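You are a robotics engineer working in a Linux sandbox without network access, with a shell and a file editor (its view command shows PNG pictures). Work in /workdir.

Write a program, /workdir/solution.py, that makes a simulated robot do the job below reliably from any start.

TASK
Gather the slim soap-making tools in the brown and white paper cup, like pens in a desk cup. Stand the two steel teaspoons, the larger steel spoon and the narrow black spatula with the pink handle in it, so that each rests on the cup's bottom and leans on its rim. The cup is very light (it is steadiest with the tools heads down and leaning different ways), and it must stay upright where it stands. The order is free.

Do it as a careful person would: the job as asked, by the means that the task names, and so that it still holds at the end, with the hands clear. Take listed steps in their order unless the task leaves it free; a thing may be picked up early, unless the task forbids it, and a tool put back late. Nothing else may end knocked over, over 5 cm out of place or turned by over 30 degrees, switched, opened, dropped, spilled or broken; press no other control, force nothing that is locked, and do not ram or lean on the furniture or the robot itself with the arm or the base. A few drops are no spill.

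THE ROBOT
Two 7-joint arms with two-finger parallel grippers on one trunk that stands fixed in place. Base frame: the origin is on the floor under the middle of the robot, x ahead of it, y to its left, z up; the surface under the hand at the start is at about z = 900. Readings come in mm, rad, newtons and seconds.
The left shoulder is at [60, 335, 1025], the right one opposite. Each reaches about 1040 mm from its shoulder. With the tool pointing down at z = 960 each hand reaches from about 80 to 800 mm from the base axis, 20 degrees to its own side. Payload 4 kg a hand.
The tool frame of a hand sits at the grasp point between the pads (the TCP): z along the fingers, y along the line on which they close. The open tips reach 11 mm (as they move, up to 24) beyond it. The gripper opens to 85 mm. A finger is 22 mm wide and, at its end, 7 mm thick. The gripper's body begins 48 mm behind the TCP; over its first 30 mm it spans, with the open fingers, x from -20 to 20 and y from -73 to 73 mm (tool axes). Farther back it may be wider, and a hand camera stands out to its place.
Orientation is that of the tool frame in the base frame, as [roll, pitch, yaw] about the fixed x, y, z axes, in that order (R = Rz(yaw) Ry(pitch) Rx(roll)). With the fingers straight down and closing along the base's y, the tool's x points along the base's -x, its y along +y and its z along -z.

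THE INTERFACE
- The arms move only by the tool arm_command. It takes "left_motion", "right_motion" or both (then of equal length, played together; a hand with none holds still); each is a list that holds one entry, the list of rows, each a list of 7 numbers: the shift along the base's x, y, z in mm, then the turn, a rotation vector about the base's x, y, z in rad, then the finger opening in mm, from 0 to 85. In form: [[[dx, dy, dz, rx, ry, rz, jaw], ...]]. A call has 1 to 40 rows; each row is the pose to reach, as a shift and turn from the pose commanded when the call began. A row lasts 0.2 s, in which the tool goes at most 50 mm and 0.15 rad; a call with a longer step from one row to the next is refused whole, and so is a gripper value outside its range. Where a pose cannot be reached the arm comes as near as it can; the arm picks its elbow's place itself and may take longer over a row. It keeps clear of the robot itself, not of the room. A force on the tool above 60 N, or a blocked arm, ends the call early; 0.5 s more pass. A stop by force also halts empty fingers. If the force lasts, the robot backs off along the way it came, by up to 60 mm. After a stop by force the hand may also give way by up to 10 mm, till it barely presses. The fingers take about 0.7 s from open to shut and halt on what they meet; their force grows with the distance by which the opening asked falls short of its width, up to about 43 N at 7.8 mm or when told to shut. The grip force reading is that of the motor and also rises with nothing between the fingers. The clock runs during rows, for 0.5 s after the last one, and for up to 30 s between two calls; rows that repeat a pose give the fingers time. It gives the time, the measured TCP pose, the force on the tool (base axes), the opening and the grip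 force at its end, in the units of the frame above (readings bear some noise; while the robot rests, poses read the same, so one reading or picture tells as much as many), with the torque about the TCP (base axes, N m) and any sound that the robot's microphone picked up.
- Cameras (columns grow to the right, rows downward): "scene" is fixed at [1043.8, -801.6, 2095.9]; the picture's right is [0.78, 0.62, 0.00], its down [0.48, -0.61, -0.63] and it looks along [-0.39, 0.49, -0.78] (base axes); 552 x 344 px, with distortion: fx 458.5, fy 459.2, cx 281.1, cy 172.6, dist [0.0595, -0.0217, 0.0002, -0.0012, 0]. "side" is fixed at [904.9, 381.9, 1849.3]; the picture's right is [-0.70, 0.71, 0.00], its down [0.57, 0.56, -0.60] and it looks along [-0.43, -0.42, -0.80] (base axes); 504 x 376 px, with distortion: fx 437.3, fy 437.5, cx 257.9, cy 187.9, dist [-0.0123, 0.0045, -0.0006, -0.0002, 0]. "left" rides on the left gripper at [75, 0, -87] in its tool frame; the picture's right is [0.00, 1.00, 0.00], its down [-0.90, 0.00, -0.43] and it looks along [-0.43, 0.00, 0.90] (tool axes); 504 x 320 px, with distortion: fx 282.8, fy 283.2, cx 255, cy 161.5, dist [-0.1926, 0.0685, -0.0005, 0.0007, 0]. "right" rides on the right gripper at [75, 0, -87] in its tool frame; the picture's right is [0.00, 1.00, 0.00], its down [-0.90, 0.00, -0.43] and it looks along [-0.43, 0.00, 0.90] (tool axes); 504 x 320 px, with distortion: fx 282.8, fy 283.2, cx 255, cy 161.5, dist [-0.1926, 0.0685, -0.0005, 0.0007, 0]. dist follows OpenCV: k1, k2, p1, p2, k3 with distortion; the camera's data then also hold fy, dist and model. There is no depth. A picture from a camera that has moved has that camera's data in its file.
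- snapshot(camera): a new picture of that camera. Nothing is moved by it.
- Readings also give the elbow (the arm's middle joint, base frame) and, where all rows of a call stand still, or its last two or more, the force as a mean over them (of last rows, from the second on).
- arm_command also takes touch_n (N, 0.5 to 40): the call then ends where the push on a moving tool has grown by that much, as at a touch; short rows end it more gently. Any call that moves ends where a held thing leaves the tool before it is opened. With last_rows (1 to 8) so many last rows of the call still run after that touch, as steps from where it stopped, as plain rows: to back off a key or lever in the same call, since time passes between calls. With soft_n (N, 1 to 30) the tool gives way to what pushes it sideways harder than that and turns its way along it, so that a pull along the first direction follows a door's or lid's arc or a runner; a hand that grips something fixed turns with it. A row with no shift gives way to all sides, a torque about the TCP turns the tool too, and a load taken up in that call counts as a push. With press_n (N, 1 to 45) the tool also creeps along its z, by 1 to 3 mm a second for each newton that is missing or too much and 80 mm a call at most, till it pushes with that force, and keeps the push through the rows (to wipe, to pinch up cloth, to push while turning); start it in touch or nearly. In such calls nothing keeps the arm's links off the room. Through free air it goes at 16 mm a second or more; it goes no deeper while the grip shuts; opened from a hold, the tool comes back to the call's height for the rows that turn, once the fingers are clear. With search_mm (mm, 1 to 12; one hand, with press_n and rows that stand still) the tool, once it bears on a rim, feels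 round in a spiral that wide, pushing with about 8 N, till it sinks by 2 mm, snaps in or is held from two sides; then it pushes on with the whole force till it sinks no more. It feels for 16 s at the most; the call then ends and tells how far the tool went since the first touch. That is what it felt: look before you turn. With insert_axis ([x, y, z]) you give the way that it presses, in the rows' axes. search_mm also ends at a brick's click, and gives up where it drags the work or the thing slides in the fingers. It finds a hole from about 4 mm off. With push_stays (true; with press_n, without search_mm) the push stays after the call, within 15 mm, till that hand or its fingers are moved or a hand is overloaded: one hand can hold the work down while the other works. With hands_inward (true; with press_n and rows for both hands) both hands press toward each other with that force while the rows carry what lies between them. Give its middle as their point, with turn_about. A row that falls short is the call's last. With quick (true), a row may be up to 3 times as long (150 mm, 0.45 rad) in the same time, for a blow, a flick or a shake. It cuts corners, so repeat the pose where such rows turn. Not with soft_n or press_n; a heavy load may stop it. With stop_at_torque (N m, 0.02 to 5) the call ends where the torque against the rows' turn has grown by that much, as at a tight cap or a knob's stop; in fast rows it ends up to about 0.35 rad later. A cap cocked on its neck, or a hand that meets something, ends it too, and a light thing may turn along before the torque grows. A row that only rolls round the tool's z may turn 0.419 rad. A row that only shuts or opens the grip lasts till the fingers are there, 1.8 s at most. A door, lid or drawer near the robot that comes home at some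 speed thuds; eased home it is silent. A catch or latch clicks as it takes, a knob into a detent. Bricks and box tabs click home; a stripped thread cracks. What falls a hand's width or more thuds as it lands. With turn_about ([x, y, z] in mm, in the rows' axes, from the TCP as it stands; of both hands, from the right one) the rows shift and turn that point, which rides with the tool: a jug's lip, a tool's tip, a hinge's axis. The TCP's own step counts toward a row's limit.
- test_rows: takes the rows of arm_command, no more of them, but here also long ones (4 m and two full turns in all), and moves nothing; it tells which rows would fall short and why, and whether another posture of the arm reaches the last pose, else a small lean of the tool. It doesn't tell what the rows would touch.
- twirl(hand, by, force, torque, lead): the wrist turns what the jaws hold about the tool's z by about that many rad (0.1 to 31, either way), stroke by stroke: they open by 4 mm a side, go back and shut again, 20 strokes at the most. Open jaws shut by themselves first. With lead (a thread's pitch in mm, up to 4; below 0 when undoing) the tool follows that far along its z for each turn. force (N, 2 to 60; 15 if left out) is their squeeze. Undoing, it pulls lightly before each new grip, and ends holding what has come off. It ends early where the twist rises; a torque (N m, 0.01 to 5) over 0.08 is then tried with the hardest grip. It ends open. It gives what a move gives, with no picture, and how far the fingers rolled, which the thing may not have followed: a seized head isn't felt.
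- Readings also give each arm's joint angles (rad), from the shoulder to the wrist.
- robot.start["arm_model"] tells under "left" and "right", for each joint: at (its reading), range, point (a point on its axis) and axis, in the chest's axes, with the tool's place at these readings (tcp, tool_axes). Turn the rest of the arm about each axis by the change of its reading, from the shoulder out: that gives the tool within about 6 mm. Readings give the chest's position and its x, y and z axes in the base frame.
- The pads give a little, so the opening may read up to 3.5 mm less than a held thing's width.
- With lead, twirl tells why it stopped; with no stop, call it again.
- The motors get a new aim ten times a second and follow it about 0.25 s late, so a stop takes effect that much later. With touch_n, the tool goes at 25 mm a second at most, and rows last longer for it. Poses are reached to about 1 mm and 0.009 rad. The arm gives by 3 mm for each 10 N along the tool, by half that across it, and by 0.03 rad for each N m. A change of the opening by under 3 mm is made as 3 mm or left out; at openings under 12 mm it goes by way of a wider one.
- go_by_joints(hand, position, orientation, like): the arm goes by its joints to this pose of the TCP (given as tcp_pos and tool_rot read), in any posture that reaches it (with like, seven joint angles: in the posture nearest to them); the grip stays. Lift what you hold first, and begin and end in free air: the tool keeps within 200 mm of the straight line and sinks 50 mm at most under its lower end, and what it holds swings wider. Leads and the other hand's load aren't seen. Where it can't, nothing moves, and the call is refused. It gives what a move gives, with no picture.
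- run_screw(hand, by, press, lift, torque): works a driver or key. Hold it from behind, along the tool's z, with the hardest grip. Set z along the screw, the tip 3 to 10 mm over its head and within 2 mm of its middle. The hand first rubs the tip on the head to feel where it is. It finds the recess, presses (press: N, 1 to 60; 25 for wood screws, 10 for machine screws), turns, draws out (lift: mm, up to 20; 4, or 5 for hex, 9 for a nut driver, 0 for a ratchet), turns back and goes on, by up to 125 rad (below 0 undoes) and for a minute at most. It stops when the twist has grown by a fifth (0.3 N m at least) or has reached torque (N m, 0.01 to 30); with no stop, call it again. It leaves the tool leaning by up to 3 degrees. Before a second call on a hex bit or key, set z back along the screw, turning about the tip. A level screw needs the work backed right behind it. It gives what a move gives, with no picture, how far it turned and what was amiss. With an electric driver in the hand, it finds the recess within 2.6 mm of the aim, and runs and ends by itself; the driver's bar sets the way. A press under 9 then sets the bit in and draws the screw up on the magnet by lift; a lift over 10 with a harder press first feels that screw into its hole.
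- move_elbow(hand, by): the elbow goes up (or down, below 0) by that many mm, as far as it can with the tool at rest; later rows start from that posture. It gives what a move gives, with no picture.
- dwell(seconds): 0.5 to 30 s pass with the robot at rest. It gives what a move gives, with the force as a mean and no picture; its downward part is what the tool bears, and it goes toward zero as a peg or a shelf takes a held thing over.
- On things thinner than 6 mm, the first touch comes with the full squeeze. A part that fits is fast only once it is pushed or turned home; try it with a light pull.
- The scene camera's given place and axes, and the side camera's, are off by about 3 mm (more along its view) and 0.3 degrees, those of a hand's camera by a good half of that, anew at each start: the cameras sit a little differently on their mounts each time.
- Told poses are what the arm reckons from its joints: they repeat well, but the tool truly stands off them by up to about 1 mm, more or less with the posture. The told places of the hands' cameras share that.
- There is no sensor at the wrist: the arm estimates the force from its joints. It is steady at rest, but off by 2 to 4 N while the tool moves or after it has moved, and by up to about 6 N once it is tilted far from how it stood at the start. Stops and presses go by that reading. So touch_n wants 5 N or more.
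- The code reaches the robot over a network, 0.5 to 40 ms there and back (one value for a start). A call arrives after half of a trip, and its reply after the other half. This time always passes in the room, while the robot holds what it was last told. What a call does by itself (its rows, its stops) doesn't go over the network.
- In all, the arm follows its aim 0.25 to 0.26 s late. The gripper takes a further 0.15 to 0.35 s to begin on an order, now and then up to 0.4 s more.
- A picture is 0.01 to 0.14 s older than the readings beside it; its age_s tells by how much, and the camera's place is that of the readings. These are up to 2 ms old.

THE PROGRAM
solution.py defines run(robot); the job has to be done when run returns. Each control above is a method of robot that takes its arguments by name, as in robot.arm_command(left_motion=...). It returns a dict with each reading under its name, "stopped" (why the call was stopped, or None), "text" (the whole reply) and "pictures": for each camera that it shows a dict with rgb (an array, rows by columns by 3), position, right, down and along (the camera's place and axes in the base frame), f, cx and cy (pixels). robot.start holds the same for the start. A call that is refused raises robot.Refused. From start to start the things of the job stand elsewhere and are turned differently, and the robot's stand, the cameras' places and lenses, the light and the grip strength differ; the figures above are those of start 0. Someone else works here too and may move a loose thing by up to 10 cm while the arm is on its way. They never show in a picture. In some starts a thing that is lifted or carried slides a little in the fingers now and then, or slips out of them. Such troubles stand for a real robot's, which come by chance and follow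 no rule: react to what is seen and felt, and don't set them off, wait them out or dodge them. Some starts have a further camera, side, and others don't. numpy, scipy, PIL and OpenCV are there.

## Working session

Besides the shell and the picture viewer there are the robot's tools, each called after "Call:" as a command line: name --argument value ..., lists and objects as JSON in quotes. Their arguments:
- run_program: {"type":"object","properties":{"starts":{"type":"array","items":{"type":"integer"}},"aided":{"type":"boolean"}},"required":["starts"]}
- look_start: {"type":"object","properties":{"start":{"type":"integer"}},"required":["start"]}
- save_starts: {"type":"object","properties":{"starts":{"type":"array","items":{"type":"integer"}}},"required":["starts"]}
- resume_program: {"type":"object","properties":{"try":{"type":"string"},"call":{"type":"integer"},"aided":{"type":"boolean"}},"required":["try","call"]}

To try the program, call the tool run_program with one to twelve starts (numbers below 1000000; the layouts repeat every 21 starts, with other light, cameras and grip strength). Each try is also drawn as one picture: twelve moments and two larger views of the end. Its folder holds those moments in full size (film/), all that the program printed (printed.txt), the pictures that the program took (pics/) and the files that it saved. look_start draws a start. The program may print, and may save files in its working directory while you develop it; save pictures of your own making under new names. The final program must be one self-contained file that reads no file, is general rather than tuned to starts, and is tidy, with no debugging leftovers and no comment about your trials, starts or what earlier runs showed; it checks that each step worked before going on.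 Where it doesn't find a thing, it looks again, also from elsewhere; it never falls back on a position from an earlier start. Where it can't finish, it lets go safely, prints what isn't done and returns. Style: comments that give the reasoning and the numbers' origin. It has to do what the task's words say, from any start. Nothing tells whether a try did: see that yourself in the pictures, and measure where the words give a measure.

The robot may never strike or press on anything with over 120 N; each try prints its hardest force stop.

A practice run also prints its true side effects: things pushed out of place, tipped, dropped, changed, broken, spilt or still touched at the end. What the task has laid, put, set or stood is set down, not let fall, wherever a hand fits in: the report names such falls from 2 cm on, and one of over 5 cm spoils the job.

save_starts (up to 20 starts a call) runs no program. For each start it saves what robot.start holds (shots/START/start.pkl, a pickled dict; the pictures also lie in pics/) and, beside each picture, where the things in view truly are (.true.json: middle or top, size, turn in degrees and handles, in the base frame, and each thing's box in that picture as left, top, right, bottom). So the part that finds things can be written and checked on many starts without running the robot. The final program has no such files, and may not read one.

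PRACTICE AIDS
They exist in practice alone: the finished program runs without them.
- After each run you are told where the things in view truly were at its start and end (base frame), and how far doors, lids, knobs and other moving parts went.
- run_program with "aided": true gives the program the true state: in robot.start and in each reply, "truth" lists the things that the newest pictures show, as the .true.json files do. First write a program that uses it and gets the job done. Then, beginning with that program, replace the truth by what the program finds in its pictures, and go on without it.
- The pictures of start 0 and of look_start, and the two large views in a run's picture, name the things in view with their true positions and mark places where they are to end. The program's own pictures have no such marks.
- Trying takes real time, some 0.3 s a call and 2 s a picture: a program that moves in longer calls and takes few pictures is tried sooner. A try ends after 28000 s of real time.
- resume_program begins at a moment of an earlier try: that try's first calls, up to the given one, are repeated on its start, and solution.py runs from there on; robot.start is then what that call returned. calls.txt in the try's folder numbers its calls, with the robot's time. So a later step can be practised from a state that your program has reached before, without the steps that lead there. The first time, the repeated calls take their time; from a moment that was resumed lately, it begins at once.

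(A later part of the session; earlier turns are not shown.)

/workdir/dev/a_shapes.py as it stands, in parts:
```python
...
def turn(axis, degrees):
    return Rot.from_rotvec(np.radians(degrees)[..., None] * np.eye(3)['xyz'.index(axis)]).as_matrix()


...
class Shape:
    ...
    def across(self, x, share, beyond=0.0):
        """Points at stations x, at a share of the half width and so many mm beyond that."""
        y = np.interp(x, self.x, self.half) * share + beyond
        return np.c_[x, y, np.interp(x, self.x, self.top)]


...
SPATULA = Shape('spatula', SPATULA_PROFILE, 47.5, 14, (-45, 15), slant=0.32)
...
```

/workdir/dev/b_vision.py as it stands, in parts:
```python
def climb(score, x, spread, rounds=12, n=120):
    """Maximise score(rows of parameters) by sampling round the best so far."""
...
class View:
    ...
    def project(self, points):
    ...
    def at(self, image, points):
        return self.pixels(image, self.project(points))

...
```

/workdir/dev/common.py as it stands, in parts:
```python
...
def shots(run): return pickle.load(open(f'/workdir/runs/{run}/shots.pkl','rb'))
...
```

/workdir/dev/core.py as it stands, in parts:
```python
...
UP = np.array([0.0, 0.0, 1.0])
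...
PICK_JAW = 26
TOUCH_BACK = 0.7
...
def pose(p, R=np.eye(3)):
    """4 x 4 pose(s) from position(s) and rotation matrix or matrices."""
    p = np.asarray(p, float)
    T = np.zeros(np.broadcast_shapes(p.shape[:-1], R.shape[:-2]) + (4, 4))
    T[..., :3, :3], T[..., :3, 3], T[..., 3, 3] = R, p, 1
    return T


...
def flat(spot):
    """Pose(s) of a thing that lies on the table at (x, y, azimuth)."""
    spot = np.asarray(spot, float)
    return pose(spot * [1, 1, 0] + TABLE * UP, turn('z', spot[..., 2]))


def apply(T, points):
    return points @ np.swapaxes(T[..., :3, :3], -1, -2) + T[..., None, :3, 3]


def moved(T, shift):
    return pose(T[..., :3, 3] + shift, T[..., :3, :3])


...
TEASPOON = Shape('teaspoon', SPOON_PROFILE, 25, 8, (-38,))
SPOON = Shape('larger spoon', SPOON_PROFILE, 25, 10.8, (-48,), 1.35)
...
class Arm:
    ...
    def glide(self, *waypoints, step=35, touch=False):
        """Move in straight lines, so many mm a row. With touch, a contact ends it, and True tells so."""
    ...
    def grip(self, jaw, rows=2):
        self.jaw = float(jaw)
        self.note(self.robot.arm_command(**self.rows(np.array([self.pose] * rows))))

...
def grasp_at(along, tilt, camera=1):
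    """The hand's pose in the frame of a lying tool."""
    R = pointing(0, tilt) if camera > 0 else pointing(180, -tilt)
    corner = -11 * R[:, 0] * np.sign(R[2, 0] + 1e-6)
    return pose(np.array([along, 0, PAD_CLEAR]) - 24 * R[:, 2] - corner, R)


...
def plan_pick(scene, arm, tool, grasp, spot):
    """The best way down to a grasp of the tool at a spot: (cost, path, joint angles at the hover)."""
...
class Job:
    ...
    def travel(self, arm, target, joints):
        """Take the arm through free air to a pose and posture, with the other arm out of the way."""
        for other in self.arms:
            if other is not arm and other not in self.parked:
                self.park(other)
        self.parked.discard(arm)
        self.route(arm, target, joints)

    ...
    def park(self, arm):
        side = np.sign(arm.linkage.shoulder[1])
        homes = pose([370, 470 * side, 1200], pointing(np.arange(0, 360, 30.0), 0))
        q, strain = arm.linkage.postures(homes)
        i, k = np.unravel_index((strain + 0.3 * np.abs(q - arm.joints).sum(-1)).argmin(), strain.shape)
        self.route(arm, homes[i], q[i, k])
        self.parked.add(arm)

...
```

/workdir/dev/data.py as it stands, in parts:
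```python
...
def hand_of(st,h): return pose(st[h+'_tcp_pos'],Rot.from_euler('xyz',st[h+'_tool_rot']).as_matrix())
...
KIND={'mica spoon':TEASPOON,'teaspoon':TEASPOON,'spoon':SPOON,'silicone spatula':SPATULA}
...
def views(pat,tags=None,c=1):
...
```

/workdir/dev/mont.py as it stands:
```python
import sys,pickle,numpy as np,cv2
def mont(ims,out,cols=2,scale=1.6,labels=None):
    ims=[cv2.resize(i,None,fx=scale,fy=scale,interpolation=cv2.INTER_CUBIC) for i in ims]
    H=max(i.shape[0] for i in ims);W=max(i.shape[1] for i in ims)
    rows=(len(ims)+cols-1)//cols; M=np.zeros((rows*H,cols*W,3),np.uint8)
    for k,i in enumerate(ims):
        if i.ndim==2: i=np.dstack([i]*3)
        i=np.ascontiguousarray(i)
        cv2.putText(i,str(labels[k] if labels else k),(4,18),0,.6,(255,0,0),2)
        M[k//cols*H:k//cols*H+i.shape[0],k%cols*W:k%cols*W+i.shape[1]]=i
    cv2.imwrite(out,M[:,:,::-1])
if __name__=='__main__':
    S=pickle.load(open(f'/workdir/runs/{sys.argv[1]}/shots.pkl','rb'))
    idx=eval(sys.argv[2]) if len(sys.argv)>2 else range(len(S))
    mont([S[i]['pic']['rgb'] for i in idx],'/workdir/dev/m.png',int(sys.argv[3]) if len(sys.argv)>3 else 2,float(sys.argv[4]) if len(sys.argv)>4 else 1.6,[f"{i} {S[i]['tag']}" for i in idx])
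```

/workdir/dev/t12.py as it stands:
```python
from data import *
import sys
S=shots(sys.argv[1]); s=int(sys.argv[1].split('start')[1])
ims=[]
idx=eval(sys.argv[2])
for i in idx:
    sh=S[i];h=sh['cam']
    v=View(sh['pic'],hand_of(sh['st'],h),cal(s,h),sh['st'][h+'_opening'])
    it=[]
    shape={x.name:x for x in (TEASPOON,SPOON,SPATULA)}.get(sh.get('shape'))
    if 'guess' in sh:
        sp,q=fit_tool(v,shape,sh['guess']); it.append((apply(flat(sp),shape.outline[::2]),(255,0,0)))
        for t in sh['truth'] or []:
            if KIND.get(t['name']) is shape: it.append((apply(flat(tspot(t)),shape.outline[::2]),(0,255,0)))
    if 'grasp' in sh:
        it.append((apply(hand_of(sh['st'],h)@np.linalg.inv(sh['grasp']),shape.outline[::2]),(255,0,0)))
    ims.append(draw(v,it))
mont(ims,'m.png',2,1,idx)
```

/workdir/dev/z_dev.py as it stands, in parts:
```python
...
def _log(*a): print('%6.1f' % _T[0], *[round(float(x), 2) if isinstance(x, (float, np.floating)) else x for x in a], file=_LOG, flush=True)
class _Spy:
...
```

```bash
cd /workdir; sed -n 1,92p dev/exp_base.py | cut -c1-220 | head -70; cat dev/exp1.py | cut -c1-200; ls runs/008_start3; for r in 008_start3 008_start7; do echo == $r; cat runs/$r/log.txt 2>/dev/null | cut -c1-150 | head -24; done
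```

```text
import time, pickle
CAMR=np.array([[0,1,0],[-.902,0,-.431],[-.431,0,.902]])
def look(pos, target, up=(0,0,1)):
    pos=np.array(pos,float)
    al=np.array(target,float)-pos; al/=np.linalg.norm(al)
    ri=np.cross(al,up); ri/=np.linalg.norm(ri); dn=np.cross(al,ri)
    R=Rot.from_matrix(np.array([ri,dn,al]).T@CAMR).as_matrix()
    return pos-R@[75,0,-87],R
class X:
    def __init__(s,robot):
        s.r=robot; s.st=robot.start; s.ch={h:Chain(robot.start,h) for h in('left','right')}; s.jaw={'left':85,'right':85}; s.shots=[]
        s.cmd={h:s.pose(h) for h in s.ch}
    def pose(s,h): return np.array(s.st[h+'_tcp_pos']),R_of(s.st[h+'_tool_rot'])
    def q(s,h): return np.array(s.st[h+'_joint angles'])
    def rows(s,h,poses,jaw=None,**kw):
        if jaw is not None: s.jaw[h]=jaw
        for i in range(0,len(poses),40):
            p0,R0=s.cmd[h]
            rows=[[*map(float,p-p0),*map(float,Rot.from_matrix(R@R0.T).as_rotvec()),s.jaw[h]] for p,R in poses[i:i+40]]
            s.st=s.r.arm_command(**{h+'_motion':[rows]},**kw); s.cmd[h]=poses[i:i+40][-1]
            if s.st['stopped']: print('stopped',s.st['stopped']); s.cmd[h]=s.pose(h); break
        p,R=s.pose(h); e=np.linalg.norm(p-poses[-1][0]); a=Rot.from_matrix(R@poses[-1][1].T).magnitude()
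        if e>2.5 or a>.02: print(h,'err %.1f %.3f'%(e,a),np.round(s.q(h),2),'t',s.st['time'],'F',s.st[h+'_force'],'open',s.st[h+'_opening'],s.st[h+'_gripper_force'])
        if e>5 or a>.05: s.cmd[h]=s.pose(h); print([l for l in s.st['text'].split('\n') if 'short' in l])
    def line(s,h,p,R=None,step=40,astep=.13,jaw=None,**kw):
        p0,R0=s.cmd[h]; R=R0 if R is None else R; p=np.array(p,float)
        rv=Rot.from_matrix(R@R0.T).as_rotvec(); n=int(max(np.linalg.norm(p-p0)/step,np.linalg.norm(rv)/astep))+1
        s.rows(h,[(p0+(p-p0)*k/n,Rot.from_rotvec(rv*k/n).as_matrix()@R0) for k in range(1,n+1)],jaw,**kw)
    def joint(s,h,p,R,zmin=1080):
        c=s.ch[h]; q0=s.q(h)
        seeds=np.tile(q0,(5,1)); seeds[1:,6]=[-2.4,-.8,.8,2.4]
        q,e=c.ik(p,R,seeds); cost=np.abs(q-q0).sum(1)+e; q1=q[np.argmin(cost)]
        if e[np.argmin(cost)]>1: print('ik',np.round(q1,2),e[np.argmin(cost)].round(1))
        t=np.linspace(0,1,200); P,RR,_,_=c.fk(q0+t[:,None]*(q1-q0))
        P+= (s.cmd[h][0]-P[0])*(1-t[:,None])+(p-P[-1])*t[:,None]
        P[:,2]=np.maximum(P[:,2],min(P[0,2],P[-1,2]))
        d=np.maximum(np.linalg.norm(np.diff(P,axis=0),axis=1)/40,Rot.from_matrix(RR[1:]@RR[:-1].transpose(0,2,1)).magnitude()/.12)
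        cum=np.r_[0,np.cumsum(d)]; n=int(cum[-1])+1; idx=np.searchsorted(cum,np.linspace(0,cum[-1],n+1)[1:-1])
        s.rows(h,[(P[i],RR[i]) for i in idx]+[(np.array(p,float),R)])
    def snap(s,c,tag=''):
        r=s.r.snapshot(camera=c); s.shots.append(dict(tag=tag,cam=c,pic=r['pictures'][c],truth=r.get('truth'),st={k:v for k,v in s.st.items() if k not in('pictures','text','truth','arm_model')})); pickle.dump(s.shots,ope
def tilted(zdir_az,tilt,camlow):
    a=np.radians(zdir_az); t=np.radians(tilt); u=np.array([np.cos(a),np.sin(a),0])
    z=u*np.sin(t)-np.array([0,0,np.cos(t)]); x=u*np.cos(t)+np.array([0,0,np.sin(t)])
    if camlow: x=-x
    return np.array([x,np.cross(z,x),z]).T
def tr(r,name):
    for t in r.get('truth') or []:
        if t['name']==name: return t
def short(t): return None if t is None else {k:t.get(k) for k in('centre','yaw','tilt','foot_top_z','handles')}
def Rz(a): return Rot.from_euler('z',a,degrees=True).as_matrix()
def grasp_pose(c,yaw,along,tau,camlow,clear=0):
    u=np.array([np.cos(np.radians(yaw)),np.sin(np.radians(yaw)),0]); t=np.radians(tau)
    corner=np.array([c[0],c[1],900+clear])+along*u
    p=corner-u*(24*np.sin(t)-11*np.cos(t))+np.array([0,0,24*np.cos(t)+11*abs(np.sin(t))])
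    return p,tilted(yaw,tau,camlow)
SP_X=np.array([-70,-55,-45,-30,-15,0,15,22,28]); SP_Z=np.array([1.5,1,2,5,8.2,11,13.2,13,11.])
def frame(a,b):
    a=a/np.linalg.norm(a); b=b-a*(a@b); b/=np.linalg.norm(b); return np.array([a,b,np.cross(a,b)]).T
def dirv(az): return np.array([np.cos(np.radians(az)),np.sin(np.radians(az)),0])
def place_pose(kind,cup,foot,phi,psi,gap,lift,back=False):
    k={'tea':1,'spoon':1.35}.get(kind)
    F=np.array([cup[0]+foot[0],cup[1]+foot[1],905+lift]); Q=np.array([cup[0],cup[1],1011])+dirv(phi)*(41.5-gap)
    tip=np.array([70*k,0,10.5*k]) if k else np.array([117.5,0,2.5])
    al=tip[0]-np.linalg.norm(Q-F)
    c=np.array([al,0,(np.interp(al/k,SP_X,SP_Z)-1)*k if k else (8 if back else 0)])
    R=frame(Q-F,dirv(psi))@frame(c-tip,np.array([0,0,-1.])).T
    return F-R@tip,R
def pick_place(x,h,name,kind,tau,along,foot,phi,psi,gap,lift=1.5,back=False,camlow=False):
    def T(n):
LOG=open('log.txt','w')
NAMES=('mica spoon','teaspoon','spoon','silicone spatula','used paper cup')
def state(r,cup):
    for n in NAMES:
        t=tr(r,n)
        if t and np.hypot(*np.subtract(t['centre'],cup)[:2])<70:
            c=np.subtract(t['centre'],[cup[0],cup[1],905]); s=f"  {n[:8]} c{c} tilt {t['tilt']} z{t['foot_top_z']}"
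            if 'handles' in t: s+=f" h{np.subtract(t['handles'][0],[cup[0],cup[1],905])}"
            print(s,file=LOG,flush=True)
def pp(x,h,name,kind,tau,along,foot,phi,psi,gap,lift=2):
    def T(n):
        for c in('side','scene'):
            t=tr(x.snap(c,'truth'),n)
            if t: return t
    t=T(name); cup=T('used paper cup')['centre']; yaw=t['yaw']+(180 if kind=='spat' else 0)
    p,R=grasp_pose(t['centre'],yaw,along,tau,False,0.8)
    Rt=Rz(yaw); pt=np.array([*t['centre'][:2],900.]); Gp,GR=Rt.T@(p-pt),Rt.T@R
    Rh=tilted(yaw,tau-30*(name=='teaspoon'),False); x.joint(h,p+[0,0,140],Rh); x.line(h,p+[0,0,40],R,jaw=26); x.snap(h,'pre')
    x.line(h,p,step=12); x.rows(h,[x.cmd[h]]*2,jaw=0); x.snap(h,'shut')
    x.line(h,p+[0,0,50],step=25); x.line(h,p+[0,0,200],Rh,step=25); x.snap(h,'up')
    pp,Rp=place(kind,foot,phi,psi,gap,lift); pp=pp+[cup[0],cup[1],900]; p1,R1=pp+Rp@Gp,Rp@GR
    x.joint(h,p1+[0,0,125],R1); x.snap(h,'over')
    x.line(h,p1+[0,0,20],step=20); x.line(h,p1,step=6); print(name,'want',(pp+Rp@[0,0,7]-[cup[0],cup[1],905]).round(1),file=LOG); state(x.snap('side','in'),cup)
    x.rows(h,[x.cmd[h]]*4,jaw=float(x.st[h+'_opening'])+7); print(' released',file=LOG); state(x.st,cup); x.snap(h,'released')
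    x.line(h,p1-R1[:,2]*35,step=10); x.line(h,p1-R1[:,2]*60+[0,0,80])
    print(' after',file=LOG); state(x.snap(h,'after'),cup)
    x.line(h,np.array([cup[0],cup[1],1150.])-dirv(psi)*120,tilted(psi,15,False)); x.snap(h,'top')
    x.joint(h,np.array([400,420 if h=='left' else -420,1200.]),tilted(0,0,True))
def run(robot):
    x=X(robot)
    x.joint('left',np.array([400,420,1200.]),tilted(0,0,True))
    pp(x,'right','teaspoon','tea',30,-38,(10,11),30,25,7)
    pp(x,'left','mica spoon','tea',30,-38,(4,-11.5),-27,-22,7)
    pp(x,'right','spoon','spoon',35,-50,(-14,0),185,5,3)
    pp(x,'right','silicone spatula','spat',35,-50,(-1,10),-80,5,3)
    robot.dwell(seconds=20); r=x.snap('side','end'); print('end',file=LOG); state(r,tr(r,'used paper cup')['centre'])
calls.txt
film
film.png
pics
printed.txt
shots.pkl
solution.py
== 008_start3
== 008_start7
```

```bash
cd /workdir; grep -A7 '280.1 shut' runs/013_start3/log.txt | cut -c1-220;  grep -A5 '302.7 shut' runs/013_start3/log.txt | cut -c1-220; grep -B6 -A2 'fell short' runs/013_start7/log.txt | cut -c1-220;  grep -B4 -A5 '124.8 shut' runs/013_start0/log.txt | cut -c1-220; grep touch runs/013_*/log.txt | awk '{printf "%s ",$(NF-2)}'
```

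```text
 280.1 shut left open 10.9 true-est(tool axes) [-0.6 -0.6 -0.8] tilt 14.93 q [ 0.3  0.8 -0.1  1.3 -0.7  0.9  1.5] #61
 282.3 entry 3.48 [ 0.2  0.7 -1.1  0.7  0.9  1.4  2.7] 0 [ 672.   -35.4 1174.2] #61
 282.3 REFUSED go_by_joints it found no way there; nothing moved
 282.3 setback the left arm refused a move: it found no way there; nothing moved #61
 291.5 fill larger spoon 0.13 left 38 else 0.12 0.17 #61
 293.5   watch [ 626.7 -100.   -92.8] q 0.72 err [-0.3 -1.   0.2] #62
 294.3   watch [ 626.7 -100.1  -92.8] q 0.71 err [-0.3 -1.1  0.2] #63
 295.2   watch [ 626.7 -100.1  -92.8] q 0.71 err [-0.3 -1.1  0.2] #64
 302.7 shut left open 10.9 true-est(tool axes) [-1.  -0.4 -1.1] tilt -0.3 q [ 0.3  0.9 -0.1  1.1 -0.7  1.1  1.6] #67
 304.7 entry 3.48 [ 0.2  0.7 -1.1  0.7  0.9  1.4  2.7] 0 [ 672.   -35.4 1174.2] #67
 304.7 REFUSED go_by_joints it found no way there; nothing moved
 304.7 setback the left arm refused a move: it found no way there; nothing moved #67
 314.0 fill larger spoon 0.13 left 38 else 0.12 0.17 #67
 316.2   watch [630.3 -99.6 -90.4] q 0.72 err [ 0.3 -1.6 -0.4] #68
 271.4 shut right open 14.3 true-est(tool axes) [ 3.9 -0.7  0.1] tilt -0.17 q [ 0.9  0.3 -0.   2.1  0.7  1.  -2.3] #53
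 273.4 entry 3.77 [-1.1  0.5  0.   1.  -0.7  1.3 -1.9] 0 [ 497.2  129.6 1170.4] #53
 273.4 route via right lack 0.0 [ 0.9  0.1 -0.   1.8  0.6  1.4 -2. ] [-0.3  0.2 -0.1  1.4  0.   1.5 -2. ] [-1.1  0.5  0.   1.  -0.7  1.3 -1.9]
 280.1 cup [752.3 -24.9] 1.0 err [ 0.3 -0.9] #54
 280.1 held [ -6.4   0.1  -0.4 -10.3   0.1] 0.48 right open 14.3 true-est(tool axes) [ 1.6 -0.7 -3.2] tilt 4.71 q [-1.1  0.5  0.   1.  -0.7  1.3 -1.9] #54
 282.9 over (0.4703489954767233, array([ -6.6,  -0.2,  -0.4, -10.4,   0.1])) right open 14.3 true-est(tool axes) [ 1.7 -0.2 -4.3] tilt 4.45 q [-0.9  0.6 -0.2  1.1 -1.1  1.  -2. ] #55
 290.2 setback the right arm fell short of a pose #55
 290.2 route via right lack 0.0 [-0.8  0.8 -0.1  1.1 -1.   0.9 -2. ] [-0.2  0.5  0.1  1.1 -0.3  1.5 -2.1] [ 0.8  0.5  0.4  1.3  0.4  1.7 -2.1]
 301.0 STOP arm_command stopped in row 6 (right hand): the force on the tool changed by as much as was asked; the 
 118.8   watch [498.9 266.5 178.1] q 0.66 err [-0.1 -0.5  1.1] #25
 119.6   watch [498.7 266.2 177.9] q 0.61 err [-0.3 -0.8  0.9] #26
 122.5 STOP arm_command stopped in row 11 (left hand): the force on the tool changed by as much as was asked; the 
 122.5 touch -0.9 True #26
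 124.8 shut left open 8.7 true-est(tool axes) [-0.5  0.1 -0. ] tilt 3.79 q [ 0.1  0.5 -0.   1.6  0.   1.1 -0.1] #27
 129.1 STOP go_by_joints stopped (left hand): the held thing left the tool; the commanded pose is now the measured 
 129.1 setback the teaspoon slipped out of the fingers #27
 173.5 setback no teaspoon is to be seen #40
 214.2 setback no teaspoon is to be seen #53
 259.3 setback no teaspoon is to be seen #66
-0.78 -0.9 -0.88 -0.7 -0.57 -1.39 -1.19 -0.68 -0.58 -1.42 -0.39 -1.69 -1.9 -2.23 -1.93 -2.16 -0.18 0.02 -0.08 0.02 0.02 -1.47 -0.99 -1.11 -0.98 -1.18 -1.17 
```

```bash
cd /workdir; for r in 008_start3 008_start7; do echo == $r; cut -c1-170 runs/$r/printed.txt | grep -v '^  ' | head -14; done; grep -n -B4 -A1 '290.2' runs/013_start7/calls.txt; cd dev; python t12.py 013_start3 "[36,43,49,56,72,78]"; python - <<'E'
import cv2
im=cv2.imread('/workdir/dev/m.png'); H,W=im.shape[0]//3,im.shape[1]//2
import numpy as np
cv2.imwrite('/workdir/dev/m.png',np.hstack([im[r*H:(r+1)*H,c*W+W//2-140:c*W+W//2+140] for r in range(3) for c in range(2)]))
E
```

```text
== 008_start3
== mica spoon tau 30
== teaspoon tau 30
stopped stopped in row 5 (left hand): the held thing left the tool; the commanded pose is now the measured one
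left err 3.4 0.005 [ 0.16  0.32 -0.42  1.48  0.32  0.87 -0.39] t 55.3 F [1.7, -0.6, -1.7] open 0.0 19.4
== spoon tau 0
== silicone spatula tau 30
== 008_start7
== mica spoon tau 30
stopped stopped in row 4 (left hand): the held thing left the tool; the commanded pose is now the measured one
left err 16.5 0.005 [-0.38  0.74 -1.    1.35  0.19  1.67  2.2 ] t 15.5 F [-1.9, 0.2, 0.6] open 0.0 24.4
[]
== teaspoon tau 30
== spoon tau 30
== silicone spatula tau 30
173-173 280.2 s test_rows
174-174 282.9 s arm_command
175-175 282.9 s snapshot
176-176 288.5 s arm_command
177:177 290.2 s arm_command
178-178 293.1 s go_by_joints
```

View /workdir/dev/m.png

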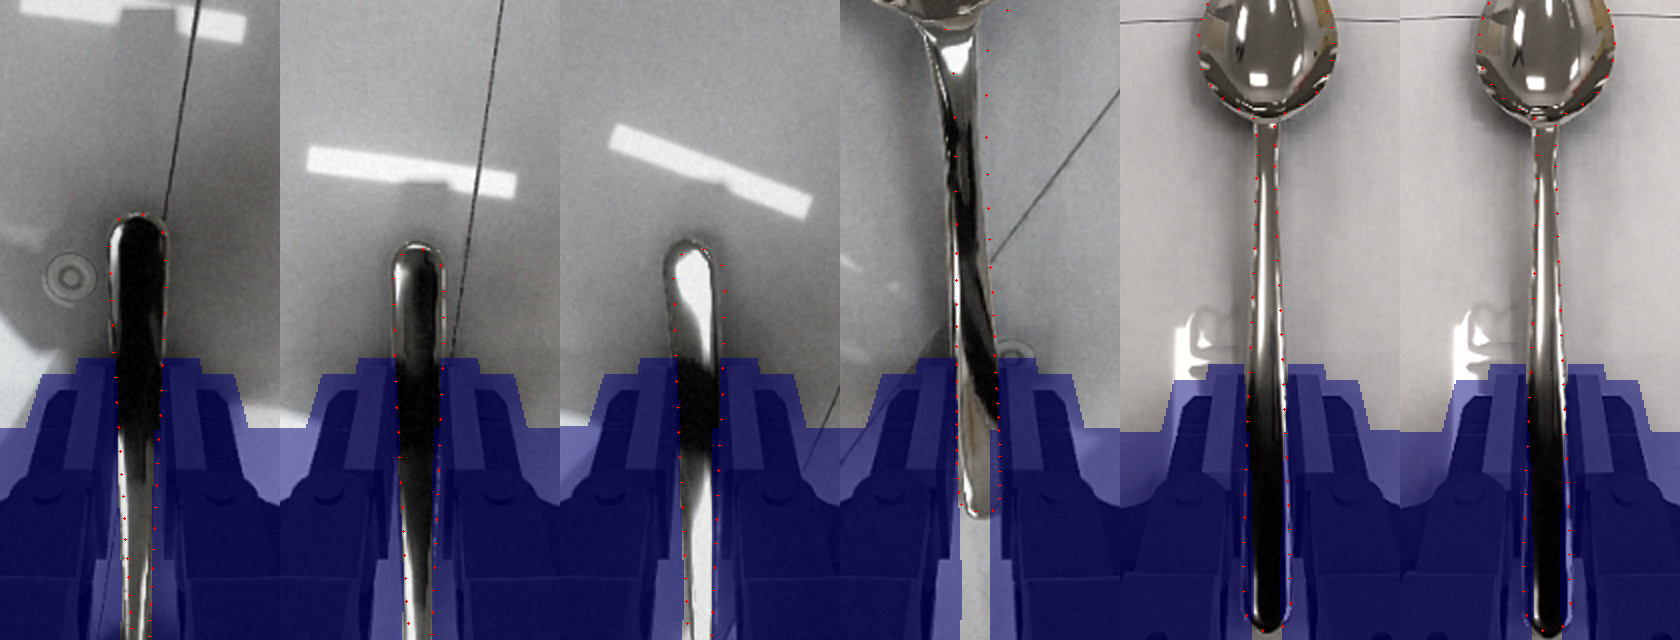

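```bash
cd /workdir/dev; cat > exp3.py <<'E'
def run(robot):
    spy=_Spy(robot)
    try: exp(spy)
    except Exception: _log(traceback.format_exc())
def exp(spy):
    job=Job(spy); sc=job.scene; sc.gap+=500
    def T(n):
        for c in('side','scene'): spy.snapshot(camera=c)
        _SHOTS.clear(); return _TRUTH[n]
    def inhand(arm,n):
        spy.snapshot(camera=arm.side); _SHOTS.clear(); t=_TRUTH[n]
        M=arm.pose@np.linalg.inv(arm.grasp); c=apply(M,np.array([[0,0,{TEASPOON:7,SPOON:9.2}[arm.tool.shape]]]))[0]
        return np.r_[M[:3,:3].T@(t['centre']-c),t['tilt']-np.degrees(np.arccos(M[2,2])),arm.opening]
    job.park(job.arms[0]); job.park(job.arms[1]); arm=job.arms[1]
    for n,tool,L in (('spoon',sc.tools[2],[(-48,38,1),(-38,0,1),(-48,0,1),(-48,38,1),(-38,38,1),(-10,0,1),(-20,20,1),(5,0,1),(-5,-15,-1),(-48,38,1)]),
                     ('teaspoon',sc.tools[0],[(-38,32,1),(-28,0,1),(-38,0,1),(-33,32,1),(-8,0,1),(-15,20,1),(0,0,1),(-5,-15,-1),(-10,45,1),(-38,26,1)])):
        for along,tilt,cam in L:
            t=T(n); tool.spot=np.array([*t['centre'][:2],t['yaw']]); tool.seen=True
            g=grasp_at(along,tilt,cam); hand=flat(tool.spot)@g
            try:
                cost,path,q=plan_pick(sc,arm,tool,g,tool.spot)
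                if not np.isfinite(cost): _log('skip',along,tilt); continue
                job.travel(arm,path[0],q); arm.jaw=PICK_JAW; arm.glide(moved(hand,45*UP),moved(hand,4*UP),step=20)
                arm.glide(moved(hand,-7*UP),step=1.2,touch=True); c=arm.pose[2,3]-hand[2,3]
                hand=moved(hand,(c+TOUCH_BACK)*UP); arm.glide(hand); arm.grip(0); arm.tool,arm.grasp=tool,g; tool.shape.width=arm.opening
                o=[n,along,tilt,'c',c,'t0',t['tilt'],inhand(arm,n)]
                arm.glide(moved(hand,25*UP),step=25); o+=[inhand(arm,n)]
                for k in range(4): arm.glide(moved(hand,70*UP),moved(hand,22*UP),step=49)
                o+=[inhand(arm,n)]
                arm.glide(moved(hand,1*UP),step=4,touch=True); arm.tool=None; arm.grip(PICK_JAW); arm.glide(path[1],path[0])
                _log(*o)
            except Setback as why:
                _log(*o,why); arm.tool=None; arm.glide(moved(arm.pose,90*UP)); 
            spy.dwell(seconds=3)
E
cat core.py z_dev.py exp3.py > ../solution.py
```

```text
(no output)
```

Call:
run_program --starts '[2,3]' --aided true

```text
start 2: the program ran to its end; ended at 488 s after 387 calls; force stops 0; side effects: none; picture: runs/014_start2/film.png
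truly, at the start (base frame, mm): mica spoon middle [490.0, 205.0, 907.0], turned -55.0 degrees; used cup top [751.0, 51.0, 905.0], turned 125.0 degrees; teaspoon middle [538.0, -66.0, 907.0], turned 138.0 degrees; spoon middle [516.0, -242.0, 909.0], turned 99.0 degrees; silicone spatula middle [683.0, -236.0, 904.0], turned 153.0 degrees; used paper cup middle [751.0, 51.0, 956.0], turned 125.0 degrees
truly, at the end (base frame, mm): mica spoon middle [490.0, 205.0, 907.0], turned -55.0 degrees; used cup top [751.0, 51.0, 905.0], turned 125.0 degrees; teaspoon middle [544.0, -67.0, 907.0], turned 140.0 degrees; spoon middle [516.0, -243.0, 909.0], turned 99.0 degrees; silicone spatula middle [683.0, -236.0, 904.0], turned 153.0 degrees; used paper cup middle [751.0, 51.0, 956.0], turned 125.0 degrees; fragrance bottle cap middle [948.0, 88.0, 1069.0], turned -90.0 degrees; fragrance bottle middle [948.0, 88.0, 987.0], turned -90.0 degrees

start 3: the program ran to its end; ended at 133 s after 115 calls; force stops 0; side effects: teaspoon is still touched; picture: runs/014_start3/film.png
truly, at the start (base frame, mm): mica spoon middle [669.0, -6.0, 907.0], turned -7.0 degrees; used cup top [886.0, 0.0, 905.0], turned -123.0 degrees; teaspoon middle [629.0, 86.0, 907.0], turned -16.0 degrees; spoon middle [606.0, -186.0, 909.0], turned -173.0 degrees; silicone spatula middle [610.0, -323.0, 904.0], turned 149.0 degrees; used paper cup middle [886.0, 0.0, 956.0], turned -123.0 degrees
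truly, at the end (base frame, mm): mica spoon middle [669.0, -6.0, 907.0], turned -7.0 degrees; used cup top [886.0, 0.0, 905.0], turned -123.0 degrees; teaspoon middle [628.0, 86.0, 1019.0], turned -16.0 degrees; spoon middle [657.0, -211.0, 909.0], turned -176.0 degrees; silicone spatula middle [610.0, -323.0, 904.0], turned 149.0 degrees; used paper cup middle [886.0, 0.0, 956.0], turned -123.0 degrees; fragrance bottle cap middle [998.0, 138.0, 1069.0], turned -90.0 degrees; fragrance bottle middle [998.0, 138.0, 987.0], turned -90.0 degrees; loaf mould liner middle [975.0, 305.0, 968.0], turned -89.0 degrees; wooden mould box middle [975.0, 305.0, 956.0], turned -89.0 degrees
```

```bash
cd /workdir; for r in runs/014_*; do echo $r; grep -v -e STOP -e route $r/log.txt | sed 's/  */ /g' | cut -c1-170; done
```

```text
runs/014_start2
 23.9 spoon -48 38 c -0.88 t0 0 [-0.2 0.2 -0.1 -0.1 11.2] [ 0. 0.7 -0.7 -0.2 11.2] [ 0.6 0.4 -0.7 -0.2 11.2]
 46.9 spoon -38 0 c -1.1 t0 0 [-0.5 0.3 0.6 -0.4 9.9] [-0.6 0.1 0.7 -0.2 9.9] [-0.4 0.3 -0. -0.2 9.9]
 67.7 spoon -48 0 c -1.0 t0 0 [ 0.1 0.6 0.1 -0.2 10.9] [ 0.6 0.3 -0.3 -0.1 10.9] [ 0.6 0.4 0. -0.2 10.9]
 91.1 spoon -48 38 c -0.88 t0 0 [-0.2 -0.3 0.4 -0.3 11.2] [-0.1 -0.3 0.7 0.7 11.2] [-1. 0.3 0.3 0.8 11.2]
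 113.9 spoon -38 38 c -0.88 t0 0 [ 0.5 -0.7 0.4 -0.1 10.4] [ 1.4 -0.3 0.3 0.5 10.4] [ 1.5 0.1 0. -0.3 10.4]
 136.9 spoon -10 0 c -1.1 t0 0 [-0.5 -0. 0.3 0.7 7.7] [-1.4 0. 0.6 0.9 7.7] [-1. 0.5 -0.1 0.6 7.7]
 160.4 spoon -20 20 c -1.21 t0 0 [ 0.3 -0.1 0.5 -0.3 8.8] [ 0.1 -0.4 0.1 0.7 8.8] [ 0.7 -0.3 0.8 0.8 8.8]
 182.0 spoon 5 0 c -1.1 t0 0 [-0.2 -0.1 0.1 1.8 6.4] [-0.2 -0.1 -0.3 1.8 6.4] [0.1 0.3 0.5 1.8 6.4]
 213.1 spoon -5 -15 c -1.03 t0 2 [-0.1 -0.1 0.4 0.6 9.1] [ 0.1 -0.4 0.8 1.7 9.1] [ 0.6 -0.1 -0. 1.8 9.1]
 245.8 spoon -48 38 c -0.98 t0 0 [ 0.3 0.2 -0.2 -0.2 11.2] [ 0.7 -0.4 -0.5 -0.2 11.2] [ 0.7 0.2 -0.6 0.7 11.2]
 268.2 teaspoon -38 32 c -1.08 t0 0 [-0.6 -0.4 0.4 -0.3 8.3] [-0.4 0.2 1. -0.1 8.3] [-1. 0.1 0.6 -0.2 8.3]
 290.3 teaspoon -28 0 c -1.0 t0 0 [ 0.8 -0.1 0.7 -0.4 7.7] [-0. -0.3 0.8 1. 7.7] [ 0.2 -0.1 0.3 0.9 7.7]
 311.6 teaspoon -38 0 c -1.1 t0 18 [ 0.5 0. -0. 18. 8.3] [ 0.3 0.4 0.2 17.9 8.3] [ 0.3 0.7 0.8 17.8 8.3]
 333.7 teaspoon -33 32 c -0.88 t0 18 [-0.7 0. 0.8 17.9 8. ] [-0.7 0.7 0.5 17.9 8. ] [-1.2 0.5 0.8 17.9 8. ]
 355.5 teaspoon -8 0 c -1.3 t0 18 [-0.7 0.3 0.3 10. 6.4] [-0.8 0.4 0.1 10. 6.4] [-0.6 1.2 0.6 9.7 6.4]
 377.4 teaspoon -15 20 c -1.11 t0 5 [-0.1 -0.1 0.4 3.7 6.7] [-0.8 0.2 0.3 3.6 6.7] [-0.7 0.4 0.7 3.8 6.7]
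 400.4 teaspoon 0 0 c -1.1 t0 5 [-0.8 0.4 0. 7. 5.6] [-0.8 1. 0.6 6.9 5.6] [-1. 0.5 -0.5 6.8 5.6]
 431.3 teaspoon -5 -15 c -1.23 t0 0 [-0.7 0.7 -0.1 0.6 7.2] [-0.1 -0. 0.1 0.8 7.2] [-0.3 -0.1 0.6 0.7 7.2]
 462.8 teaspoon -10 45 c -1.05 t0 0 [ 0. 0.1 0.7 -0.3 6.7] [0.6 0.8 1.2 0.8 6.7] [ 0.3 0.3 1.3 -0.1 6.7]
 484.7 teaspoon -38 26 c -1.09 t0 0 [-0.6 -1.3 0.4 0.7 8.3] [-0.4 -0.8 0.5 0.8 8.3] [-0.6 -0.8 -0. 0.7 8.3]
runs/014_start3
 5.6 skip -48 38
 18.5 spoon -38 0 c -1.8 t0 0 [ 0.2 -0.4 0.5 -0.1 9.9] [-0.1 -0.2 0.9 0.7 9.9] the larger spoon slipped out of the fingers
 41.5 spoon -48 0 c -1.7 t0 0 [-41.1 33. 1.4 13.7 0. ] [-41.1 34. -25. 13.8 0. ] [-41.1 34.1 -20.9 13.7 0. ]
 45.0 skip -48 38
 45.0 skip -38 38
 63.2 spoon -10 0 c -1.8 t0 14 [-0.3 -0.6 0.7 8.7 7.7] [-0.1 -0.8 0.8 8.7 7.7] [-0.5 -1. 0.4 8.8 7.7]
 66.7 skip -20 20
 85.0 spoon 5 0 c -1.5 t0 14 [-0.4 -0.8 0.8 6.6 6.4] [-0.9 -0.6 0.6 6.8 6.4] [-0.6 -0.4 1.4 6.8 6.4]
 115.6 spoon -5 -15 c -1.93 t0 4 [0.1 0.1 0.6 3.5 9.1] [-0.4 -0.2 -0. 3.6 9.1] [0.5 0.1 0.8 3.3 9.1]
 119.1 skip -48 38
 132.1 teaspoon -38 32 c -1.58 t0 0 [-0.9 0.3 0.2 -0.5 8.3] [-1. 0.7 0.7 0.7 8.3] the right arm fell short of a pose
 133.2 Traceback (most recent call last):
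 File "solution.py", line 1221, in exp
 for k in range(4): arm.glide(moved(hand,70*UP),moved(hand,22*UP),step=49)
 ~~~~~~~~~^^^^^^^^^^^^^^^^^^^^^^^^^^^^^^^^^^^^^^^^^^^^^
 File "solution.py", line 499, in glide
 raise Setback(f'the {self.side} arm fell short of a pose')
<run_path>.Setback: the right arm fell short of a pose

During handling of the above exception, another exception occurred:

Traceback (most recent call last):
 File "solution.py", line 1196, in run
 try: exp(spy)
 ~~~^^^^^
 File "solution.py", line 1226, in exp
 _log(*o,why); arm.tool=None; arm.glide(moved(arm.pose,90*UP));
 ~~~~~~~~~^^^^^^^^^^^^^^^^^^^^^^^
 File "solution.py", line 499, in glide
 raise Setback(f'the {self.side} arm fell short of a pose')
<run_path>.Setback: the right arm fell short of a pose
```

```bash
cd /workdir; cat > solution.py <<'E'
def run(robot):
    s=robot.start
    print([l for l in s['text'].split('\n') if 'left' not in l and 'chest' not in l][:14])
    for t in robot.snapshot(camera='side')['truth']:
        if t['name'] in ('silicone spatula','used paper cup'): print(t)
    r=robot.dwell(seconds=1)
    print({k:v for k,v in r.items() if k.startswith('right')})
E
python - <<'E'
import sys; sys.path.insert(0,'/workdir/dev')
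from common import *
S=shots('013_start7'); print({k:v for k,v in S[55]['st'].items() if k.startswith('right')})
E
```

```text
{'right_tcp_pos': [702.8, 23.1, 1192.8], 'right_tool_rot': [-2.491, 1.038, -2.65], 'right_force': [-1.7, -1.8, 2.0], 'right_moment': [0.29, 0.49, 0.24], 'right_opening': 14.3, 'right_gripper_force': 32.5, 'right_joint angles': [0.925, 0.623, 0.152, 1.103, 1.084, 1.009, 1.998], 'right_elbow': [213.0, -136.0, 1366.1], "right joints allow a turn about the tool's z of": [6.109, -1.047]}
```

Call:
resume_program --try "013_start7" --call 177 --aided true

```text
start 7: the program ran to its end; ended at 292 s after 2 calls; force stops 0; side effects: spatula is still touched; picture: runs/015_start7/film.png
truly, at the start (base frame, mm): mica spoon middle [387.0, 193.0, 907.0], turned -160.0 degrees; used cup top [750.0, -26.0, 905.0], turned 177.0 degrees; teaspoon middle [641.0, 115.0, 907.0], turned -51.0 degrees; spoon middle [522.0, -41.0, 909.0], turned 40.0 degrees; silicone spatula middle [414.0, -420.0, 904.0], turned -128.0 degrees; used paper cup middle [750.0, -26.0, 956.0], turned 177.0 degrees
truly, at the end (base frame, mm): mica spoon middle [781.0, -9.0, 973.0], turned -176.0 degrees; used cup top [754.0, -23.0, 905.0], turned 175.0 degrees; teaspoon middle [782.0, -29.0, 973.0], turned -150.0 degrees; spoon middle [727.0, -41.0, 998.0], turned 52.0 degrees; silicone spatula middle [757.0, 7.0, 1026.0], turned 103.0 degrees; used paper cup middle [754.0, -23.0, 956.0], turned 175.0 degrees; fragrance bottle cap middle [898.0, 88.0, 1069.0], turned -90.0 degrees; fragrance bottle middle [898.0, 88.0, 987.0], turned -90.0 degrees; loaf mould liner middle [875.0, 255.0, 968.0], turned -89.0 degrees; wooden mould box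 middle [875.0, 255.0, 956.0], turned -89.0 degrees; large measuring jug middle [901.0, -359.0, 967.0], turned -66.0 degrees; digital scale middle [730.0, 435.0, 909.0], turned -90.0 degrees
['time: 290.2', 'right_tcp_pos: [730.5, 24.2, 1074.7]', 'right_tool_rot: [-2.606, 0.89, -2.742]', 'right_force: [-2.0, -1.7, 6.6]', 'right_moment: [0.09, 0.32, 0.35]', 'right_opening: 14.3', 'right_gripper_force: 32.6', 'right_joint angles: [0.829, 0.761, 0.096, 1.091, 0.991, 0.941, 2.03]', 'right_elbow: [260.1, -119.2, 1329.0]', "right joints allow a turn about the tool's z of: [6.109, -1.047]"]
{'name': 'silicone spatula', 'centre': [757.0, 7.0, 1026.0], 'size': [235.0, 34.0, 8.0], 'yaw': 103.0, 'tilt': 95, 'foot_top_z': [910.0, 1143.0]}
{'name': 'used paper cup', 'centre': [754.0, -23.0, 956.0], 'size': [90.0, 88.0, 112.0], 'yaw': 175.0, 'tilt': 0, 'foot_top_z': [900.0, 1013.0]}
{'right_tcp_pos': [730.8, 24.0, 1074.3], 'right_tool_rot': [-2.604, 0.89, -2.74], 'right_force': [-1.7, -2.0, 6.4], 'right_mean force': [-1.89, -1.76, 6.28], 'right_moment': [0.04, 0.25, 0.35], 'right_opening': 14.3, 'right_gripper_force': 32.7, 'right_joint angles': [0.831, 0.761, 0.098, 1.093, 0.993, 0.937, 2.026], 'right_elbow': [260.1, -119.2, 1329.0]}
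```

```bash
cd /workdir/dev; cat > held.py <<'E'
from data import *
import sys
SH={x.name:x for x in (TEASPOON,SPOON,SPATULA)}
CZ={TEASPOON:7,SPOON:9.2,SPATULA:4}
def dataset(*pats):
    D=[]
    for pat in pats:
      for run,i,s,sh,v in views(pat,['shut','held','over']):
        if 'grasp' not in sh: continue
        shape=SH[sh['shape']]; g=sh['grasp']; hand=hand_of(sh['st'],sh['cam'])
        if g[0,0]<0 or g[0,2]<.3: continue
        M=hand@np.linalg.inv(g); c=apply(M,np.array([[0,0,CZ[shape]]]))[0]
        ts=[t for t in sh['truth'] or [] if KIND.get(t['name']) is shape]
        if not ts: continue
        t=min(ts,key=lambda t:np.linalg.norm(t['centre']-c)); e=M[:3,:3].T@(t['centre']-c)
        p=0 if sh['tag']=='shut' else t['tilt']-np.degrees(np.arccos(M[2,2]))
        if np.linalg.norm(e)>20: continue
        D.append(dict(run=run,i=i,tag=sh['tag'],shape=shape,v=v,g=g,hand=hand,e=e,p=p,tilt=t['tilt']))
    return D
def error(d,g):
    M=np.linalg.inv(d['g']@np.linalg.inv(g))
    N=d['g']@np.linalg.inv(g)      # new tool frame in the old one
    c=np.array([0,0,CZ[d['shape']]]); e=N[:3,:3]@c+N[:3,3]-c
    p=np.degrees(np.arctan2(N[0,2],N[0,0]))
    return np.r_[e-d['e'],p-d['p']]
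E
cat > t19.py <<'E'
from held import *
D=dataset('013*'); print(len(D))
def fit(d,sc,prior=0.003):
    g=d['g'];shape=d['shape']; corner=apply(g,np.array([[-11,0,24.]]))[0]; pivot=pose(corner*[1,0,0]+3*UP)
    def grasps(x): return pivot@pose(np.c_[x[:,:2],0*x[:,0]],turn('y',x[:,2])@turn('z',x[:,3]))@np.linalg.inv(pivot)@g
    usual=np.array([3,.6,3,.6]); x=np.zeros(4)
    for w,sh in ((3,1.3),(1.8,.6),(1,.3)):
        x,q=climb(lambda x:sc(d['v'],shape,d['hand']@np.linalg.inv(grasps(x)),w)-prior*np.linalg.norm(x/usual,axis=1),x,usual*sh,10)
    return grasps(x[None])[0]
if __name__=='__main__':
  for shape in SH.values():
    E=[]
    for d in D:
        if d['shape'] is shape:
            e=error(d,fit(d,edge_score)); E.append(e)
            print(d['run'][4:],d['i'],d['tag'],shape.name[:3],'true',d['e'].round(1),round(d['p'],1),'err',e.round(1)) if shape is SPATULA or abs(e[3])>2 else 0
    print(shape.name,len(E),np.mean(E,0),np.std(E,0))
E
python t19.py
```

```text
49
start14 20 over tea true [-0.4 -0.4  1.2] 0.7 err [-1.6  0.8  0.6 -3.6]
start3 28 shut tea true [0.8 0.3 1.4] 0 err [  5.6   0.7 -15.   17.3]
start7 21 over tea true [-3.5  0.3 -2. ] 3.6 err [-1.3 -1.   1.3 -2.4]
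start7 36 held tea true [-1.9 -0.   0.6] 1.7 err [-0.4 -0.6 -0.3 -2.2]
teaspoon 22 [-0.55 -0.18 -0.25 -0.56] [1.49 0.43 3.28 3.96]
start0 149 shut lar true [-0.   0.8 -0.4] 0 err [  5.4  -1.4 -12.1  13.4]
start14 42 shut lar true [-0.4  0.2 -0.6] 0 err [ 1.1 -1.1 -7.4  9.4]
start3 61 shut lar true [-0.6 -0.6 -0.8] 0 err [ 3.1  0.9 -6.5  8.3]
start7 45 shut lar true [-0.4 -0.4  0.5] 0 err [-2.2  0.6 -5.7  6.6]
larger spoon 15 [-0.7  -0.3  -0.89  1.57] [2.27 0.69 4.44 4.91]
start0 166 shut spa true [0.6 0.6 0.1] 0 err [ 4.2 -0.1 -4.6  5.2]
start0 167 held spa true [1.3 0.5 0.8] -0.4 err [ 3.6 -0.3 -5.3  5.5]
start0 168 over spa true [1.1 0.3 0.8] 0.1 err [ 4.3  0.2 -6.   5.8]
start14 50 shut spa true [ 2.4 -0.2  0.2] 0 err [-0.7  0.2 -3.1  3.6]
start14 51 held spa true [-5.4 -0.6 -5.4] 5.6 err [ 2.6  0.7 -2.7  5.3]
start14 52 over spa true [-8.1 -0.6 -4.9] 5.2 err [ 2.7  0.9 -2.9  6. ]
start3 91 shut spa true [3.1 1.  0.9] 0 err [ 2.1 -0.1 -4.4  4. ]
start3 92 held spa true [-1.1  0.2 -3. ] 4.1 err [ 4.   0.2 -3.8  4. ]
start3 93 over spa true [-1.3  0.3 -3.2] 3.4 err [ 3.4 -0.  -3.   4.1]
start7 53 shut spa true [ 3.9 -0.7  0.1] 0 err [-2.5  0.5 -2.4  2.8]
start7 54 held spa true [ 1.6 -0.7 -3.2] 4.7 err [ 3.4  0.5 -5.4  5. ]
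start7 55 over spa true [ 1.7 -0.2 -4.3] 4.4 err [ 3.   0.3 -3.9  4.9]
spatula 12 [ 2.5   0.23 -3.96  4.7 ] [1.97 0.32 1.13 0.94]
```

```bash
cd /workdir/dev; cat > t20.py <<'E'
from held import *
D=dataset('013*')
def true_grasp(d):
    c=np.array([0,0,CZ[d['shape']]]); R=turn('y',np.array(float(d['p'])))
    return np.linalg.inv(pose(c+d['e']-R@c,R))@d['g']
ims=[]
for shape in SH.values():
    X={TEASPOON:[-20,-10,0,10,20,32,38,45,52,60],SPOON:[-20,-10,0,15,27,43,51,60,68],SPATULA:[-20,-10,0,10,20,30,40,58,64,70,76]}[shape]
    W=[]
    for d in D:
        if d['shape'] is not shape or (d['tag']=='shut' and shape is not SPATULA): continue
        v=d['v']; M=d['hand']@np.linalg.inv(true_grasp(d)); lin=np.exp(v.bright); o=np.arange(-2,2.01,.1); w=[]
        for x in X:
            pk=[]
            for s in (1,-1):
                xs=x+np.linspace(-2,2,5)
                f=np.array([v.at(lin,apply(M,shape.across(xs,s,s*(k+.4)))[None])[0]-v.at(lin,apply(M,shape.across(xs,s,s*(k-.4)))[None])[0] for k in o])
                f=np.abs(f).mean(1); pk.append(o[f.argmax()] if np.isfinite(f).all() else np.nan)
            w.append(sum(pk)/2)
        W.append(w)
    print(shape.name,X,'\n  half-width excess',np.nanmedian(W,0),'\n  spread',np.nanpercentile(W,75,0)-np.nanpercentile(W,25,0))
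for d in D:
    if d['tag']=='held' and len(ims)<9 and (d['shape'] is not TEASPOON or len(ims)%3==0):
        v=d['v'];k=5;M=d['hand']@np.linalg.inv(true_grasp(d))
        im=cv2.resize(v.lens['rgb'],None,fx=k,fy=k,interpolation=cv2.INTER_CUBIC); im=(255*(im/255.)**.6).astype(np.uint8)
        for u in (v.project(apply(M,d['shape'].outline))+.5)*k: cv2.circle(im,(int(u[0]),int(u[1])),2,(0,255,0),-1)
        ims.append(im[:,215*k:295*k])
mont(ims,'m.png',9,.55)
E
python t20.py 2>&1 | grep -v Warn
```

```text
  print(shape.name,X,'\n  half-width excess',np.nanmedian(W,0),'\n  spread',np.nanpercentile(W,75,0)-np.nanpercentile(W,25,0))
  return fnb._ureduce(a,
teaspoon [-20, -10, 0, 10, 20, 32, 38, 45, 52, 60] 
  half-width excess [  nan -1.07 -1.12 -1.1   0.65  0.38  0.18  0.05  0.05  0.23] 
  spread [ nan 0.63 0.58 0.83 0.23 0.46 0.3  0.15 0.23 0.48]
larger spoon [-20, -10, 0, 15, 27, 43, 51, 60, 68] 
  half-width excess [-0.25  0.6   0.4  -0.32  0.65  0.63  0.38  0.45  0.5 ] 
  spread [1.25 0.   0.81 1.5  0.28 0.13 0.13 0.04 0.18]
spatula [-20, -10, 0, 10, 20, 30, 40, 58, 64, 70, 76] 
  half-width excess [-0.07 -0.1  -0.1  -0.1  -0.1  -0.05 -0.12 -0.97 -1.   -1.05 -1.  ] 
  spread [0.16 0.15 0.09 0.11 0.11 0.1  0.34 0.23 0.19 0.25 0.2 ]
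```

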